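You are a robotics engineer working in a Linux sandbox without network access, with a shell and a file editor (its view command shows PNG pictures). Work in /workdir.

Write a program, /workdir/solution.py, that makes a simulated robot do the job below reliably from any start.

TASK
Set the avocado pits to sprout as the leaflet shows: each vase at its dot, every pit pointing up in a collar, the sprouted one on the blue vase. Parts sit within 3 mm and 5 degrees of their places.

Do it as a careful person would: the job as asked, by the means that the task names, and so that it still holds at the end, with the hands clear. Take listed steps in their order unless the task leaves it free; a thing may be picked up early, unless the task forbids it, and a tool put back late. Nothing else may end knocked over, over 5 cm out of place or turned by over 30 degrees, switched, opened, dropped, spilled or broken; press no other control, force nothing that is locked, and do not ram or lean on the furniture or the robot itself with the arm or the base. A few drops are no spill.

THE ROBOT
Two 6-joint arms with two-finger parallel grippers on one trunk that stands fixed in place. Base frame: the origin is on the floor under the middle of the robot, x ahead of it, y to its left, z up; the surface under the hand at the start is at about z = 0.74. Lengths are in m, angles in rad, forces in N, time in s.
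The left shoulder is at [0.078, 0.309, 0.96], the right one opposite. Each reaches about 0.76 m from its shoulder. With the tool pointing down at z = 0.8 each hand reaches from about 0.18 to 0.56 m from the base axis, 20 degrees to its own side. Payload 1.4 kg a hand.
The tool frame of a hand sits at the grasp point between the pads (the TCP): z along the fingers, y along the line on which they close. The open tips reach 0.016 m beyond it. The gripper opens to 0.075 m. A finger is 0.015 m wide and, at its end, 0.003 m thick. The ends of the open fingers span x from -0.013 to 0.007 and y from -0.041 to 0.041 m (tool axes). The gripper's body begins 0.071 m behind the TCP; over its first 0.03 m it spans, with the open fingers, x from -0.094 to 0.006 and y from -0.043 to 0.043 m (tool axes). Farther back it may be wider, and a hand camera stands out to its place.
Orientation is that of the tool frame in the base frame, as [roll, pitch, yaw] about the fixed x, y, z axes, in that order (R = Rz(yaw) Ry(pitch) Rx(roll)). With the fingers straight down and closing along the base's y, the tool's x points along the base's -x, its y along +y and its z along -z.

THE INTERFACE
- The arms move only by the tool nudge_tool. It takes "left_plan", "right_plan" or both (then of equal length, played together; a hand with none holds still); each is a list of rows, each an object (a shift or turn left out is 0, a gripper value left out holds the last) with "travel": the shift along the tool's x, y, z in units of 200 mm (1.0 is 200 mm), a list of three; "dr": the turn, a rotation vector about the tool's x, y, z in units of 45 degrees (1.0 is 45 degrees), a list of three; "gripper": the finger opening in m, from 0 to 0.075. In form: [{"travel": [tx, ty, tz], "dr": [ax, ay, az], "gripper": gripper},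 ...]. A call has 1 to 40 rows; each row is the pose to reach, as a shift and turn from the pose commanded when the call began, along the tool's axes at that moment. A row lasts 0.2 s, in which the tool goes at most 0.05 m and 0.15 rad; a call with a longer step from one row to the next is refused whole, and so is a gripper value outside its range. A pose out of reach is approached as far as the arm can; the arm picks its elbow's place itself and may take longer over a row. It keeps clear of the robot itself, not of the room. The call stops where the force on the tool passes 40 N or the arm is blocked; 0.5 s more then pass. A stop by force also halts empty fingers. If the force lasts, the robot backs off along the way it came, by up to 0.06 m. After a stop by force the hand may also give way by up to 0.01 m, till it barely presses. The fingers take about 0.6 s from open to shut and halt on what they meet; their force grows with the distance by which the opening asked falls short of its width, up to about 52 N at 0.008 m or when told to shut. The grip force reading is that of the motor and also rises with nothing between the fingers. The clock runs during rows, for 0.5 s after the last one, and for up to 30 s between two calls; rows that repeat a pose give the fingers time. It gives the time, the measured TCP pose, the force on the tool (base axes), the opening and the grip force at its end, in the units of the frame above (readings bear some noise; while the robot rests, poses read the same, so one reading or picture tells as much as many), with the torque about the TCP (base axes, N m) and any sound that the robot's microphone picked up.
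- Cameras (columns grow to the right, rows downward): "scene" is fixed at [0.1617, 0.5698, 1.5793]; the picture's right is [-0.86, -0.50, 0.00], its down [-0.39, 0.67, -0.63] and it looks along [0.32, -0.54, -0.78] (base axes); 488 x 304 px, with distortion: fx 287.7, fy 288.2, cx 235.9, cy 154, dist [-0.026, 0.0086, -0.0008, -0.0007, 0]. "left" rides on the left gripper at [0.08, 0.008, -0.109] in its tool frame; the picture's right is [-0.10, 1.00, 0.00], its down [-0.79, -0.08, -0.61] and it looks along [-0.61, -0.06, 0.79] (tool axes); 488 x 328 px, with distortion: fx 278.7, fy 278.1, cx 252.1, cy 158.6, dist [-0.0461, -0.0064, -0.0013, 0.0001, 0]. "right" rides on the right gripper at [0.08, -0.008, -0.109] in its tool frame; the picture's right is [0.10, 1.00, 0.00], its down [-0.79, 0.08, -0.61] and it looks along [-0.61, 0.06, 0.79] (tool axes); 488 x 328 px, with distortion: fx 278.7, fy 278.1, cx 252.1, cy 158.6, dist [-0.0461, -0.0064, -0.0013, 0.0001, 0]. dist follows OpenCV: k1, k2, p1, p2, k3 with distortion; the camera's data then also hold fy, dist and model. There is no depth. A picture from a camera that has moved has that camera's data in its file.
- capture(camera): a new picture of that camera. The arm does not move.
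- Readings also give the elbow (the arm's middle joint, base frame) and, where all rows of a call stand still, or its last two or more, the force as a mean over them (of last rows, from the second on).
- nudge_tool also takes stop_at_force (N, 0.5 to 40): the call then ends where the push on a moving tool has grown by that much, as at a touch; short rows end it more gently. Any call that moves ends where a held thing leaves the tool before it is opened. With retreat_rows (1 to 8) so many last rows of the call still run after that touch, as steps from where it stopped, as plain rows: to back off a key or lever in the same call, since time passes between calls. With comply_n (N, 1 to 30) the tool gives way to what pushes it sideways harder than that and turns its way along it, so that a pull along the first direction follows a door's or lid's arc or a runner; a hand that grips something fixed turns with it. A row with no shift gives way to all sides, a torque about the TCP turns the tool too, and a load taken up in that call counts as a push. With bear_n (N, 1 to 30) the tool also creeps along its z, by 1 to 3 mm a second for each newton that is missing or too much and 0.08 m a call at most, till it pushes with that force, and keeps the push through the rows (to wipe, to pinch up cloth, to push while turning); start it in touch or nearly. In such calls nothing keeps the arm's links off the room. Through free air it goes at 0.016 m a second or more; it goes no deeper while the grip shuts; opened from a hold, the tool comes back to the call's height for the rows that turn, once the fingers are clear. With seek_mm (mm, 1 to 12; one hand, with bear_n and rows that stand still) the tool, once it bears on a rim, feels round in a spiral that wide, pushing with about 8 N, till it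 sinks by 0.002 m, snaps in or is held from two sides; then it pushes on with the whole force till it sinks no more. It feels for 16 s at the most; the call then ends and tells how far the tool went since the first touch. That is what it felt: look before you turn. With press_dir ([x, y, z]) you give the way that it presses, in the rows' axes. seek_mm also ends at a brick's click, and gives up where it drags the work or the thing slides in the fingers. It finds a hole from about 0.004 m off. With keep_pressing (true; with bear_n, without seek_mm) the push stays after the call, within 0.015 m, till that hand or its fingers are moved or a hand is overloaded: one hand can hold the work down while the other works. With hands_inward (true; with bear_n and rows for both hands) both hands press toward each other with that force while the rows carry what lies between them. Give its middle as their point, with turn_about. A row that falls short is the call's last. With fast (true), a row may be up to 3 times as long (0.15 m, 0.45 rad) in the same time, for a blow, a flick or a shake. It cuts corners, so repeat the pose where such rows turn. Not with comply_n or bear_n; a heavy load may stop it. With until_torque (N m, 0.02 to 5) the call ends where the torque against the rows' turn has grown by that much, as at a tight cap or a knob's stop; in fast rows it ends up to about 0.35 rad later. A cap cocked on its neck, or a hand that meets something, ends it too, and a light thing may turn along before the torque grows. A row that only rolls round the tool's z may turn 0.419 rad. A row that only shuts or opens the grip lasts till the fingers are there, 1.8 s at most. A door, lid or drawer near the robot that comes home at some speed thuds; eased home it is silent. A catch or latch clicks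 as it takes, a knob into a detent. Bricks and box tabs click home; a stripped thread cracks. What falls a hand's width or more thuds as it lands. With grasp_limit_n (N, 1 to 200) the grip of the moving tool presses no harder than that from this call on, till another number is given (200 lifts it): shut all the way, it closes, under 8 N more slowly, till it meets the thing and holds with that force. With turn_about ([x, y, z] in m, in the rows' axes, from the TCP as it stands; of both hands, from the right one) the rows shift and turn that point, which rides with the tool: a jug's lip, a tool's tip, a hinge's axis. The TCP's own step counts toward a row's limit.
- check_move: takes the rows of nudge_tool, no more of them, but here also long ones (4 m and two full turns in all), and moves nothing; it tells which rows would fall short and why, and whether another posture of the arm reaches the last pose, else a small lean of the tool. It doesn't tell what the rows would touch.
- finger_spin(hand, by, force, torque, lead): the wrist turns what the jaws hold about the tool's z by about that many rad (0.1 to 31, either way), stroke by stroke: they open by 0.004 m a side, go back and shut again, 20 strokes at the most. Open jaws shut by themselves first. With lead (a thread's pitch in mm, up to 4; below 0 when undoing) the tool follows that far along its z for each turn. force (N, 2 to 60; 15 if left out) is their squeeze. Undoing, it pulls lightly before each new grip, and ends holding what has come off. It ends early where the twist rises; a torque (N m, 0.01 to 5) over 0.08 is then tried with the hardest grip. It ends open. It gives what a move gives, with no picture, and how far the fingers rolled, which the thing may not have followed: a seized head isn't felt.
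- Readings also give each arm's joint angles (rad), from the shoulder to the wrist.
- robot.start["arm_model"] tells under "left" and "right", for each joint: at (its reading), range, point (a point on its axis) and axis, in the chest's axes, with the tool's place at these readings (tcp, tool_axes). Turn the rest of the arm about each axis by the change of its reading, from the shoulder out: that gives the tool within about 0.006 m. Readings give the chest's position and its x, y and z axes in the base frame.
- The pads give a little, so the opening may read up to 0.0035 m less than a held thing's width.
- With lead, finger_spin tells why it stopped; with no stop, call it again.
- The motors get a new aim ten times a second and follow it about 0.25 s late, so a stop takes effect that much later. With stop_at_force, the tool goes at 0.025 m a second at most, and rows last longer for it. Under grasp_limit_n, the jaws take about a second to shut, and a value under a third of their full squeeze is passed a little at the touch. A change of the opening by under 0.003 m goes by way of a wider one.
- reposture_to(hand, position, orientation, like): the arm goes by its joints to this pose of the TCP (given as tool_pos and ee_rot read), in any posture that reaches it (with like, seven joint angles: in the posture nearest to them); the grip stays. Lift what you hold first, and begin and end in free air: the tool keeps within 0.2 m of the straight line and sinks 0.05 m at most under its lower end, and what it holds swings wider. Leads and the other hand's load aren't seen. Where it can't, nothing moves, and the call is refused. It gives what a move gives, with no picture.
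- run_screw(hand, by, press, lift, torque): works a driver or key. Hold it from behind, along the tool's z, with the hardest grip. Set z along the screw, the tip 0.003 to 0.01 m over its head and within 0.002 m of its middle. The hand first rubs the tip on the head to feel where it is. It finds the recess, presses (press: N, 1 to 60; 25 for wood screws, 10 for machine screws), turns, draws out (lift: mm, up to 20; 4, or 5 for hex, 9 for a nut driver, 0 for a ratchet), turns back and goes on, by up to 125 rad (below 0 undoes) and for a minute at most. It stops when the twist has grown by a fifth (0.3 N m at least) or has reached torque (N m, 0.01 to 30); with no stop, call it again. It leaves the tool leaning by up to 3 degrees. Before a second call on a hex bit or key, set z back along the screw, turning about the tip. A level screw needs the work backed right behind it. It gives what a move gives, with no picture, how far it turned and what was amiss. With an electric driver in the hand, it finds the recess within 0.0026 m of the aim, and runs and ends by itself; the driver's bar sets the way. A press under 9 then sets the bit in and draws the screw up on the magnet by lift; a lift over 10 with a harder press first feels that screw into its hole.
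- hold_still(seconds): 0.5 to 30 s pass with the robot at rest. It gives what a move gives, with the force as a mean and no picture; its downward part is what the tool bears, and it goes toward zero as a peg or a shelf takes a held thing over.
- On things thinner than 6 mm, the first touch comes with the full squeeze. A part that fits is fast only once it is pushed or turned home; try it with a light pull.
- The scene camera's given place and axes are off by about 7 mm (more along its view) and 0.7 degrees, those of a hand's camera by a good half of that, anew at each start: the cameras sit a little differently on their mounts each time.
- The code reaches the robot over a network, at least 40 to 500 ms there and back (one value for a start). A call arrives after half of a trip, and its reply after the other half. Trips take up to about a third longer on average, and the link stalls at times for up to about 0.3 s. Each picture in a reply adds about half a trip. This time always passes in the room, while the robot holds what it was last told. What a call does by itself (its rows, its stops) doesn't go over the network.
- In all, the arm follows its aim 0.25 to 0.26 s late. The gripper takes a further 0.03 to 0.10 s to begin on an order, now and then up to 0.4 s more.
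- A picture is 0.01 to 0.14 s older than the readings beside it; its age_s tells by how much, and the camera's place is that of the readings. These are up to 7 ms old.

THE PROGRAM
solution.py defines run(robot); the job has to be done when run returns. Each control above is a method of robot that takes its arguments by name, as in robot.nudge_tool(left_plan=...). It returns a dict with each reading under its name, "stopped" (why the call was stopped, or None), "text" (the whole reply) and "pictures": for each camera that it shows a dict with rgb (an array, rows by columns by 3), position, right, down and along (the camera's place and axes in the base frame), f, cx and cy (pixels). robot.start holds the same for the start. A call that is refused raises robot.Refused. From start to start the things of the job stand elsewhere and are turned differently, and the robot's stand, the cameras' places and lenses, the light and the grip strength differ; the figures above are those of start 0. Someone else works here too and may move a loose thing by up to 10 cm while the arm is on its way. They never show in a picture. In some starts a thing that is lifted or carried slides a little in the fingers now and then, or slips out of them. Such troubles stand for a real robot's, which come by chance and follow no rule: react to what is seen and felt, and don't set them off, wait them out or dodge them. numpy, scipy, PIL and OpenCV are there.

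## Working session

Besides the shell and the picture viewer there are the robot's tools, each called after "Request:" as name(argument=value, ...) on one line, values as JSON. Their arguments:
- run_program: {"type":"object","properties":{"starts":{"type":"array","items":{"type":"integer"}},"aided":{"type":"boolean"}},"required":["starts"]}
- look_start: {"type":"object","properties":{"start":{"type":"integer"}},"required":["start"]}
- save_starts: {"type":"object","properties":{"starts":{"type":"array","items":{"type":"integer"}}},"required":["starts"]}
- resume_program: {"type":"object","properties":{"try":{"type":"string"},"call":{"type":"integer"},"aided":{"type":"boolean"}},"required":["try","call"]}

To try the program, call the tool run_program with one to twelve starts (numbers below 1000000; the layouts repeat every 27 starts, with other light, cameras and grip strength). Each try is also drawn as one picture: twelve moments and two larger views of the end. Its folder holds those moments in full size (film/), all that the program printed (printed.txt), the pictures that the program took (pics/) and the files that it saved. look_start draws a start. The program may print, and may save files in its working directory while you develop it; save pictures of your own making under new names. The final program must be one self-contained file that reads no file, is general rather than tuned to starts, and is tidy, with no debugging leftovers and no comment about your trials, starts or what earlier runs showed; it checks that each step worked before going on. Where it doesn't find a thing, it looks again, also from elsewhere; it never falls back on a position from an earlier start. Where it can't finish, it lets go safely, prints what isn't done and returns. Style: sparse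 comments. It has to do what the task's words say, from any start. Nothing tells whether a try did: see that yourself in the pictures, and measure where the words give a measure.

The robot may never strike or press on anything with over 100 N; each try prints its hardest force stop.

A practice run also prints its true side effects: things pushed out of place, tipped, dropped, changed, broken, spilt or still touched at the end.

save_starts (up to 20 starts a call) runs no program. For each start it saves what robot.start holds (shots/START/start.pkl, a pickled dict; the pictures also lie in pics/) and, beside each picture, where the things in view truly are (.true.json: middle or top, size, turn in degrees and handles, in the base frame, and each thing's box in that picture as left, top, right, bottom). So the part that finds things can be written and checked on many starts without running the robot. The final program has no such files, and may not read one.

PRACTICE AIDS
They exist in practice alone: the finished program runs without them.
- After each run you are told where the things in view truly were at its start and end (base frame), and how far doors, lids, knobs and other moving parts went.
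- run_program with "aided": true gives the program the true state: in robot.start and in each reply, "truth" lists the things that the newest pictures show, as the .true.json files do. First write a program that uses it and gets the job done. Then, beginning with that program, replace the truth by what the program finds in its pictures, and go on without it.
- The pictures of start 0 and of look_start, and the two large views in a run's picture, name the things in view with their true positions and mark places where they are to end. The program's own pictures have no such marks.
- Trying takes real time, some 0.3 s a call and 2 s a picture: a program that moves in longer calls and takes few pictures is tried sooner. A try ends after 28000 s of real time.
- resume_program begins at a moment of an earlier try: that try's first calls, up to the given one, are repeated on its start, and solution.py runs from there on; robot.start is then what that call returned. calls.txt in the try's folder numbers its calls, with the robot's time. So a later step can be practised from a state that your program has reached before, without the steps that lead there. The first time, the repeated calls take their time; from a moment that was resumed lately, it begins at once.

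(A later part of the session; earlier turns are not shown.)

```bash
cd /workdir; ls -la src; wc -l src/*.py; cat solution.py
```

```text
total 120
drwxr-xr-x 3 agent agent  4096 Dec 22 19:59 .
drwxr-xr-x 8 agent agent  4096 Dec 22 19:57 ..
drwxr-xr-x 2 agent agent  4096 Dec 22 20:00 __pycache__
-rw-r--r-- 1 agent agent  4731 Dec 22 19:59 arm.py
-rw-r--r-- 1 agent agent  1797 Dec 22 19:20 bot0.py
-rw-r--r-- 1 agent agent  4728 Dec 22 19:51 calib.py
-rw-r--r-- 1 agent agent  1372 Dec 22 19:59 dev.py
-rw-r--r-- 1 agent agent  1871 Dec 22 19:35 exp.py
-rw-r--r-- 1 agent agent  6868 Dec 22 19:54 find.py
-rw-r--r-- 1 agent agent  8424 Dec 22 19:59 job.py
-rw-r--r-- 1 agent agent  4107 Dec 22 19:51 kin.py
-rw-r--r-- 1 agent agent  7821 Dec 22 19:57 parts.py
-rw-r--r-- 1 agent agent 10313 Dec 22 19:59 plan.py
-rw-r--r-- 1 agent agent  8337 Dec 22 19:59 scene.py
-rw-r--r-- 1 agent agent  7381 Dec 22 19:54 shapes.py
-rw-r--r-- 1 agent agent 11768 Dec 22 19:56 vision.py
  104 src/arm.py
   31 src/bot0.py
  111 src/calib.py
   25 src/dev.py
   33 src/exp.py
  148 src/find.py
  170 src/job.py
  125 src/kin.py
  143 src/parts.py
  208 src/plan.py
  147 src/scene.py
  171 src/shapes.py
  250 src/vision.py
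 1666 total
import sys
sys.path.insert(0,'/workdir/src')
from dev import *
WORD=dict(orange='orange',green='green',blue='blue',collar='collar',pit='plain',sprout='sprouted')
def run(robot):
    job=Job(Rec(robot)); job.survey(); sc=job.scene; pickle.dump(sc,open('scene.pkl','wb'))
    print([(p.name,p.body and p.body.centre) for p in sc.parts])
    try:
      a=job.use('left'); T=pose(tool_axes(-0.3,.75),[.47,.18,.80]); job.go(a,shifted(T,.03*UP),.03); a.move(shifted(T,-.022*UP)); a.move(shifted(T,-.04*UP),step=.002,stop_at_force=3); print('touch',a.tool[:3,3]*1e3,a.force); a.move(shifted(T,.03*UP))
      for name,level in [('green',0),('green',1),('green',2)]:
        goal=Body(sc.candidates(name,level)[0].shape,sc.seat(name,level)); under=[sc.seated(name,level-1)] if level==2 else []
        plans=[(plan_carry(p.body,goal,sc.obstacles(p),sc.obstacles(p,*under),lambda:[]),p) for p in sc.candidates(name,level)]
        c,p=min([x for x in plans if x[0]],key=lambda x:x[0].cost); print(name,level,c.hand,c.cost,np.degrees(angle(c.pick[:3,2],-UP)))
        held=job.pick(p,c); a=job.arms[c.hand]; a.glide(shifted(a.aim,LIFT*UP)); held=job.in_hand(a,held,a.look())
        cost,T=set_down(a.hand,held,goal,sc.obstacles(*under)); job.go(a,shifted(T,.035*UP),held=held)
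        def measure():
            v=a.look(); h=job.in_hand(a,held,v); oth=[held.moved(a.tool)]
            if level==0:
                f=fit_solid(sc.block,[v],[.003,.003,.005,.002,.002,.001],sc.things(sc.block,sc.board)+oth); print('    block',f.count,f.support,f.x[:6]*[57,57,57,1e3,1e3,1e3]); job.log('block',f,[v]); return h,f.solid.socket(0),f
            u=sc.seated(name,level-1); f=fit_solid(u.body,[v],[.01,.01,.01,.002,.002,.001],sc.things(u)+oth); print('    under',f.count,f.support,f.x[:6]*[57,57,57,1e3,1e3,1e3]); job.log('under',f,[v])
            return h,f.solid.foot+f.solid.axis*(u.shape.height-COLLAR_SINK if level==1 else PIT_IN_COLLAR),f
        h,g,f=measure(); goal=Body(held.shape,pose(np.eye(3),g)); T=aligned(held,goal,T); a.settle(shifted(T,.021*UP),.0006); h,g,f=measure()
        if level==0:
            a0=a.aim; y=a.tool[:3,1]; r0=a.read[:3,3]
            for d in [2,4,3,2,1,0,-1,0,1,2]:
                a.glide(shifted(a0,y*d/1e3)); v=a.look(); ff=fit_solid(f.solid,[v],[.001,.001,.001,.002,.002,.001],sc.things(sc.block,sc.board)+[held.moved(a.tool)])
                print('   cmd',d,'read %.2f'%((a.read[:3,3]-r0)@y*1e3),'swing %.2f'%a.swing,'resid',(ff.solid.socket(0)-g)@pose(rz(a.q[0]),[0,0,0])[:3,:3]*1e3)
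            h,g,f=measure()
        goal=Body(held.shape,pose(np.eye(3),g)); T=aligned(held,goal,T); a.settle(shifted(T,.019*UP),.0006); print('  err',(a.tool-T)[:3,3]*1e3)
        a.move(shifted(T,-.012*UP),step=.002,stop_at_force=4); print('  stop',(a.tool-T)[:3,3]*1e3,a.force); measure(); print('  true',true(job,WORD[p.name],g))
        a.grip(grip_for(p.shape).release); p.body=held.moved(a.tool); a.move(shifted(a.tool,.03*UP)); a.move(shifted(a.tool,.015*UP-.04*a.tool[:3,2])); job.track(p,[a.look()],level=False)
        print('  true',true(job,WORD[p.name],g),true(job,'block'),p.body.centre*1e3)
      for az,h in((.5,'right'),(-.5,'right'),(0,'left')):
        v=job.look_at(h,p.body.centre,az,.3,.2,0,without=[p]); job.track(p,[v],level=False); print(p.body.axis*57)
      print(job.robot.truth)
    finally: pickle.dump(LOG,open('log.pkl','wb'))
```

```bash
cd /workdir; cat runs/009_start1/printed.txt; cat src/job.py src/dev.py
```

```text
calibration [0.92 0.9  0.81 0.93 0.94 0.87 0.93 0.83 0.86 0.89 0.94 0.89]
   ? orange [0.55 0.34 0.75] (0.81, 0.58, 1, False)
   ? green [0.39 0.27 0.75] (0.73, 0.76, 0, False)
   ? blue [0.64 0.34 0.75] (0.71, 0.66, 3, False)
   ? collar [0.46 0.03 0.75] (0.81, 0.4, 0, False)
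   ? collar [ 0.34 -0.07  0.74] (0.82, 0.36, 4, False)
   ? collar [0.39 0.17 0.75] (0.83, 0.31, 1, False)
   ? pit [ 0.43 -0.16  0.75] (0.86, 0.85, 1, False)
   ? pit [ 0.59 -0.16  0.75] (0.7, 0.76, 1, False)
   ? pit [ 0.51 -0.22  0.75] (0.85, 0.83, 4, False)
   ? pit [0.68 0.54 0.74] (0.08, 0.0, 0, False)
   leaf 0.0
   leaf 0.0
   leaf 0.9560197591781616
dots [0.33 0.64 0.43]
[('orange', array([0.55, 0.34, 0.79])), ('green', array([0.38, 0.26, 0.8 ])), ('blue', array([0.64, 0.33, 0.81])), ('collar', array([0.45, 0.03, 0.77])), ('collar', array([ 0.34, -0.05,  0.75])), ('collar', array([0.39, 0.15, 0.77])), ('pit', array([ 0.43, -0.15,  0.78])), ('pit', array([ 0.51, -0.22,  0.78])), ('sprout', array([ 0.59, -0.16,  0.78]))]
    STOP stopped in row 9 (left hand): the force on the tool changed by as much as was asked; the commanded pose now lies on the row's line, as far along as the tool got [ 1.4  0.2 -0.4] 0.0299
touch [470.61 179.65 766.06] [ 1.4  0.2 -0.4]
green 0 right 0.04604687846018257 50.00000000000001
    track green [(139, 0.81, 0.85, np.float64(2.2)), (139, 0.77, 0.87, np.float64(0.0))] [ 0.36 -0.26 -0.38]
    track green [(155, 0.75, 0.8, np.float64(3.7)), (158, 0.66, 0.77, np.float64(0.1))] [ 1.05 -0.68  0.49]
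    at [-0.45  0.34  0.12] [-1.4 -1.9  0.7]
    shut 0.0461 [-1.77  0.6   0.95]
    in hand [(119, 0.76, array([-0.05, -0.53,  0.06, -0.69, -0.13, -1.04])), (123, 0.77, array([-0.11, -1.83,  0.12, -0.62, -0.11, -1.29]))]
    in hand [(137, 0.52, array([ 0.08, -0.54, -0.09,  1.48,  0.07,  1.56])), (148, 0.63, array([ 0.11, -3.55, -0.12,  3.26, -0.  , -0.77]))]
    block 98 0.8860584526236519 [ 0.04 -0.16 -0.04 -0.35 -0.26  1.26]
    in hand [(137, 0.57, array([ 0.1 , -0.54, -0.11,  1.49,  0.07,  1.56])), (148, 0.65, array([ 0.15, -3.38, -0.15,  3.01,  0.06, -0.48]))]
    block 100 0.8900813332761398 [-0.02 -0.17 -0.01 -0.41 -0.82  0.63]
   cmd 2 read 1.95 swing 1.00 resid [ 0.01  0.19 -0.17]
   cmd 4 read 3.37 swing 1.00 resid [ 0.07  0.15 -0.18]
   cmd 3 read 3.45 swing 1.00 resid [ 0.09  0.14 -0.19]
   cmd 2 read 2.26 swing 0.20 resid [-0.05  0.2  -0.83]
   cmd 1 read 0.70 swing -1.00 resid [-0.17 -0.41 -0.92]
   cmd 0 read -0.02 swing -1.00 resid [-0.17  0.08 -0.79]
   cmd -1 read -0.60 swing -1.00 resid [-0.13  0.06 -0.74]
   cmd 0 read -0.32 swing -0.98 resid [-0.01  0.23 -0.57]
   cmd 1 read 0.96 swing 0.17 resid [ 0.03  0.17 -0.29]
   cmd 2 read 1.21 swing 0.28 resid [ 0.05  0.16 -0.3 ]
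    in hand [(137, 0.57, array([ 0.1 , -0.49, -0.11,  1.54,  0.07,  1.54])), (148, 0.66, array([ 0.12, -3.62, -0.14,  3.18, -0.02, -0.71]))]
    block 100 0.9169402858043942 [-0.04 -0.18 -0.04 -0.47 -0.64  0.33]
  err [ 0.72  0.61 21.14]
    STOP stopped in row 13 (right hand): the force on the tool changed by as much as was asked; the commanded pose now lies on the row's line, as far along as the tool got [-0.3  0.1  3.7] 0.0456
  stop [ 0.15 -0.17  0.62] [-0.3  0.1  3.7]
    in hand [(133, 0.52, array([ 0.13, -0.38, -0.15,  1.39,  0.04,  1.57])), (152, 0.52, array([ 0.28, -4.64, -0.28,  1.18,  0.11,  0.7 ]))]
    block 122 0.886404954349215 [-0.03 -0.23  0.02  0.26 -0.77 -0.54]
  true [([0.537, 0.059, 0.81], 4)]
    track green [(119, 0.79, 0.91, np.float64(0.7))] [ 2.65  2.14 -2.81]
  true [([0.54, 0.061, 0.809], 0)] [([0.539, 0.061, 0.767], 0)] [544.87  54.28 809.17]
green 1 right 0.0011402988891107651 40.000000000000014
    track collar [(148, 0.85, 0.31, np.float64(0.5)), (148, 0.84, 0.32, np.float64(0.2))] [-0.02  0.34 -0.91]
    track collar [(211, 0.67, 0.08, np.float64(0.3)), (211, 0.68, 0.09, np.float64(0.2))] [ 0.7  -1.01 -0.1 ]
Traceback (most recent call last):
  File "solution.py", line 14, in run
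    held=job.pick(p,c); a=job.arms[c.hand]; a.glide(shifted(a.aim,LIFT*UP)); held=job.in_hand(a,held,a.look())
                                                                                  ~~~~~~~~~~~^^^^^^^^^^^^^^^^^
  File "/workdir/src/job.py", line 163, in in_hand
    body, R = held.moved(arm.tool), arm.tool[:3, :3]
              ^^^^^^^^^^
AttributeError: 'NoneType' object has no attribute 'moved'
from arm import *
from scene import *

PARK = {'left': pose(tool_axes(0.3, 0), [0.24, 0.45, 1.02]), 'right': pose(tool_axes(-0.1, 0), [0.25, -0.4, 1.02])}
NEARLY_SHUT = 0.004
# Where to look from the board's middle (left, toward the robot), then azimuth, elevation, distance and roll.
SURVEY = {
    'left': [(0.1, 0.14, -0.5, 1.2, 0.33, -0.6), (0.3, -0.05, -0.4, 0.6, 0.4, -0.3), (0.36, 0.03, 0.3, 0.95, 0.38, 0),
             (0.05, -0.03, 0, 0.45, 0.38, 0), (0, 0, -0.1, 0.85, 0.42, 0.6)],
    'right': [(-0.05, 0.14, 0.5, 1.2, 0.33, 0.6), (0.22, 0.05, 0.3, 0.65, 0.45, 0.3), (-0.05, -0.03, 0, 0.45, 0.38, 0),
              (-0.22, 0.03, -0.2, 0.8, 0.34, 0), (0, 0, 0.1, 0.85, 0.42, -0.6)],
}


class Trouble(Exception):
    pass


class Job:
    def __init__(self, robot):
        self.robot, self.scene = robot, None
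        self.arms = {hand: Arm(robot, hand) for hand in HANDS}
        self.busy = None

    def obstacles(self, hand, *without):
        other = PARK['right' if hand == 'left' else 'left']
        return self.scene.obstacles(*without) + [Box(shifted(other, 0.16 * UP), [0.26, 0.18, 0.38])]

    def use(self, hand):
        """Gives an arm, with the other one out of its way."""
        if self.busy not in (None, hand):
            self.go(self.arms[self.busy], PARK[self.busy])
        self.busy = hand
        return self.arms[hand]

    def go(self, arm, T, opening=None, held=None):
        way = route(arm.hand, arm.tool, T, max(arm.width, opening or 0), self.obstacles(arm.hand), held)
        if way is None:
            raise Trouble('no free way for the %s arm' % arm.hand)
        return arm.travel(way, opening)

    def look_at(self, hand, target, azimuth, *wish, width=OPEN, without=()):
        """A view of a point from about an azimuth to the arm's own direction; None where the hand cannot get one."""
        x, y, _ = target - arm_base(hand)
        solids = self.obstacles(hand)
        if any(part.body is None for part in self.scene.parts):
            solids.append(self.scene.zone((-0.6, -0.3, 0), (0.6, 0.3, 0.12)))
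        T = vantage(hand, target, (np.arctan2(y, x) + azimuth, *wish), width, solids, self.scene.things(*without))
        if T is None:
            return None
        arm = self.use(hand)
        self.go(arm, T, width)
        return arm.look()

    def sweep(self, hand, spots):
        looks = [self.look_at(hand, apply(self.scene.board.T, [left, near, 0.04]), *wish, width=NEARLY_SHUT,
                              without=[self.scene.block, *self.scene.parts]) for left, near, *wish in spots]
        return [view for view in looks if view]

    def survey(self):
        """Finds the board, calibrates the arms on it and on the block, and finds everything else."""
        opened, views = [], []
        for hand, arm in self.arms.items():
            arm.travel([PARK[hand]], OPEN)
        for hand in ('right', 'left'):
            arm = self.arms[hand]
            arm.travel([pose(tool_axes(-0.25 * SIDE[hand], 0.35), [0.3, 0.03 + 0.17 * SIDE[hand], 1.08])])
            opened.append(arm.look())
            arm.grip(NEARLY_SHUT)
            views.append(arm.look())
            if hand == 'right':
                arm.travel([PARK[hand]])
        self.busy = 'left'
        self.scene = scene = Scene(self.calibrate(views, opened).board)
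        for hand in HANDS:
            views += self.sweep(hand, SURVEY[hand])
        calibration = self.calibrate(views, opened)
        calibration.add_block(block_places(views, 1)[0])
        supports = calibration.learn(views)
        print('calibration', supports)  #dbg
        if np.median(supports) < 0.6:
            raise Trouble('the block was not found')
        self.adopt(calibration, views)
        scene.board, scene.block = calibration.board, calibration.block
        scene.leaflet = find_leaflet(views[::2], scene.board, scene.things()).solid
        scene.find_parts(views)
        scene.note_stands()
        dots = scene.dots(views, 1)
        print('dots', dots)  #dbg
        scene.order = 1 if np.nanmean(dots) > 0.12 else -1

    def calibrate(self, views, opened):
        for hand, arm in self.arms.items():
            arm.mount = find_mount(hand, [view for view in opened + views if view.hand == hand][:5])[0]
        for view in views:
            self.arms[view.hand].prepare(view)
        calibration = Calibration({hand: arm.mount for hand, arm in self.arms.items()}, board_places(views[:2], 1)[0])
        calibration.learn(views)
        self.adopt(calibration, views)
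        return calibration

    def adopt(self, calibration, views):
        for hand, arm in self.arms.items():
            own = [view for view in views if view.hand == hand]
            arm.errors, arm.slate = calibration.errors(hand), slate_colour(own, calibration.board)
            for view in own:
                view.balance(arm.slate)

    def track(self, part, views, shift=0.004, level=True):
        """Measures a part anew near where it is thought to be; False if it is not there."""
        others, body = self.scene.things(part), part.body
        fits = [judge(fit_solid(body, views, [0.08] * 3 + [shift] * 3, others), views, others)]
        rest = level and self.scene.levelled(fits[0].solid if fits[0].merit > 0.4 else body)
        if rest:
            sd = [0.02 if body.shape.kind == 'pit' else 0.004] * 3 + [shift, shift, 0.001]
            fits.append(judge(fit_solid(rest, views, sd, others), views, others))
            fits[-1].merit += 0.06
        fit = max(fits, key=lambda fit: fit.merit)
        print('    track', part.name, [(f.count, round(f.support, 2), round(f.fill, 2), round(np.degrees(f.solid.tilt), 1)) for f in fits], (fit.solid.centre - body.centre) * 1e3)  #dbg
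        self.log('track ' + part.name, fit, views)  #dbg
        if fit.support < 0.4 or fit.fill < 0.12:
            return False
        part.body = fit.solid
        return True

    def pick(self, part, carry):
        """Takes a part; gives its body in the tool's frame, or None."""
        arm, grip = self.use(carry.hand), grip_for(part.shape)
        planned, grasp = part.body, inv(part.body.T) @ carry.pick
        away = stand_off(arm.hand, carry.pick, grip.opening, self.obstacles(arm.hand))
        self.go(arm, away, grip.opening)
        view = arm.look()
        if not self.track(part, [view]):
            part.body = None
            self.scene.find_parts([view])
            return None
        if np.linalg.norm(part.body.centre - planned.centre) > 0.008 or angle(part.body.axis, planned.axis) > 0.15:
            return None
        hold = Body(part.shape, inv(grasp))
        arm.move(shifted(aligned(hold, part.body, carry.pick), 0.003 * UP), stop_at_force=15)
        if arm.stopped or not self.track(part, [arm.look()], 0.002):
            arm.move(away)
            part.body = None
            return None
        arm.settle(aligned(hold, part.body, carry.pick), 0.0006)
        print('    at', (arm.tool - aligned(hold, part.body, carry.pick))[:3, 3] * 1e3, arm.force)  #dbg
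        before = part.body.moved(inv(arm.tool))
        arm.grip(0, grasp_limit_n=grip.force)
        print('    shut', arm.width, (part.body.moved(inv(arm.tool)).foot - before.foot) * 1e3)  #dbg
        if abs(arm.width - 2 * part.shape.radius + 0.001) > 0.004:
            arm.grip(grip.opening)
            arm.move(away)
            part.body = None
            return None
        held = part.body.moved(inv(arm.tool))
        axis = held.axis if part.shape.kind == 'pit' else unit(held.axis * [1, 0, 1])
        middle = (held.foot + grip.height * held.axis) * [1, 0, 1]
        part.body = None
        return Body(part.shape, pose(upright(axis), middle - grip.height * axis))

    def in_hand(self, arm, held, view):
        """Measures a held body anew, since it may have slid in the fingers."""
        body, R = held.moved(arm.tool), arm.tool[:3, :3]
        turn = 0.03 if held.shape.kind == 'pit' else 0.006
        kept = fit_solid(body, [view], [turn, 0.012, turn, 0.0006, 0.0004, 0.0006], (), R)
        slid = fit_solid(body, [view], [turn, 0.08, turn, 0.005, 0.0004, 0.005], (), R)
        fit = slid if slid.support > kept.support + 0.06 else kept
        print('    in hand', [(f.count, round(f.support, 2), f.x[:6] * [57, 57, 57, 1e3, 1e3, 1e3]) for f in (kept, slid)])  #dbg
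        self.log('in hand', fit, [view])  #dbg
        return fit.solid.moved(inv(arm.tool))
import pickle,sys,time
from job import *
np.set_printoptions(precision=2,suppress=True,linewidth=200)
class Rec:
    def __init__(s,r): s.r=r; s.start=r.start; s.Refused=r.Refused; s.truth=r.start.get('truth'); s.n=0
    def capture(s,**k):
        x=s.r.capture(**k); s.truth=x.get('truth'); s.n+=1; return x
    def __getattr__(s,n): return getattr(s.r,n)
LOG=[]
def draw(fit,view,k=2):
    im=cv2.resize(np.clip(255*(view.pic['rgb']/255)**.7,0,255).astype(np.uint8),None,fx=k,fy=k,interpolation=cv2.INTER_CUBIC); n=0
    for e in getattr(fit,'edges',[]):
        for u in e.uv:
            if e.view is view: cv2.circle(im,(int((u[0]+.5)*k),int((u[1]+.5)*k)),1,(0,255,0) if fit.agree[n]>.5 else (255,0,255),-1)
            n+=1
    return im
def log(self,tag,fit,views):
    for v in views:
        im=np.ascontiguousarray(draw(fit,v)[::-1,::-1]); cv2.putText(im,'%d %s'%(len(LOG),tag),(5,25),0,.9,(255,0,255),2); cv2.imwrite('fit%03d.jpg'%len(LOG),im[...,::-1])
        LOG.append(dict(tag=tag,pic=v.pic,C=v.C,width=v.width,hand=v.hand,slate=v.slate,mount=self.arms[v.hand].mount,T=fit.solid.T,truth=self.robot.truth))
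Job.log=log
def true(job,word,near=None):
    L=[t for t in job.robot.truth or [] if word in t['name']]
    if near is not None: L=sorted(L,key=lambda t:np.linalg.norm(np.array(t['centre'])-near))[:1]
    return [(t['centre'],t['tilt']) for t in L]
```

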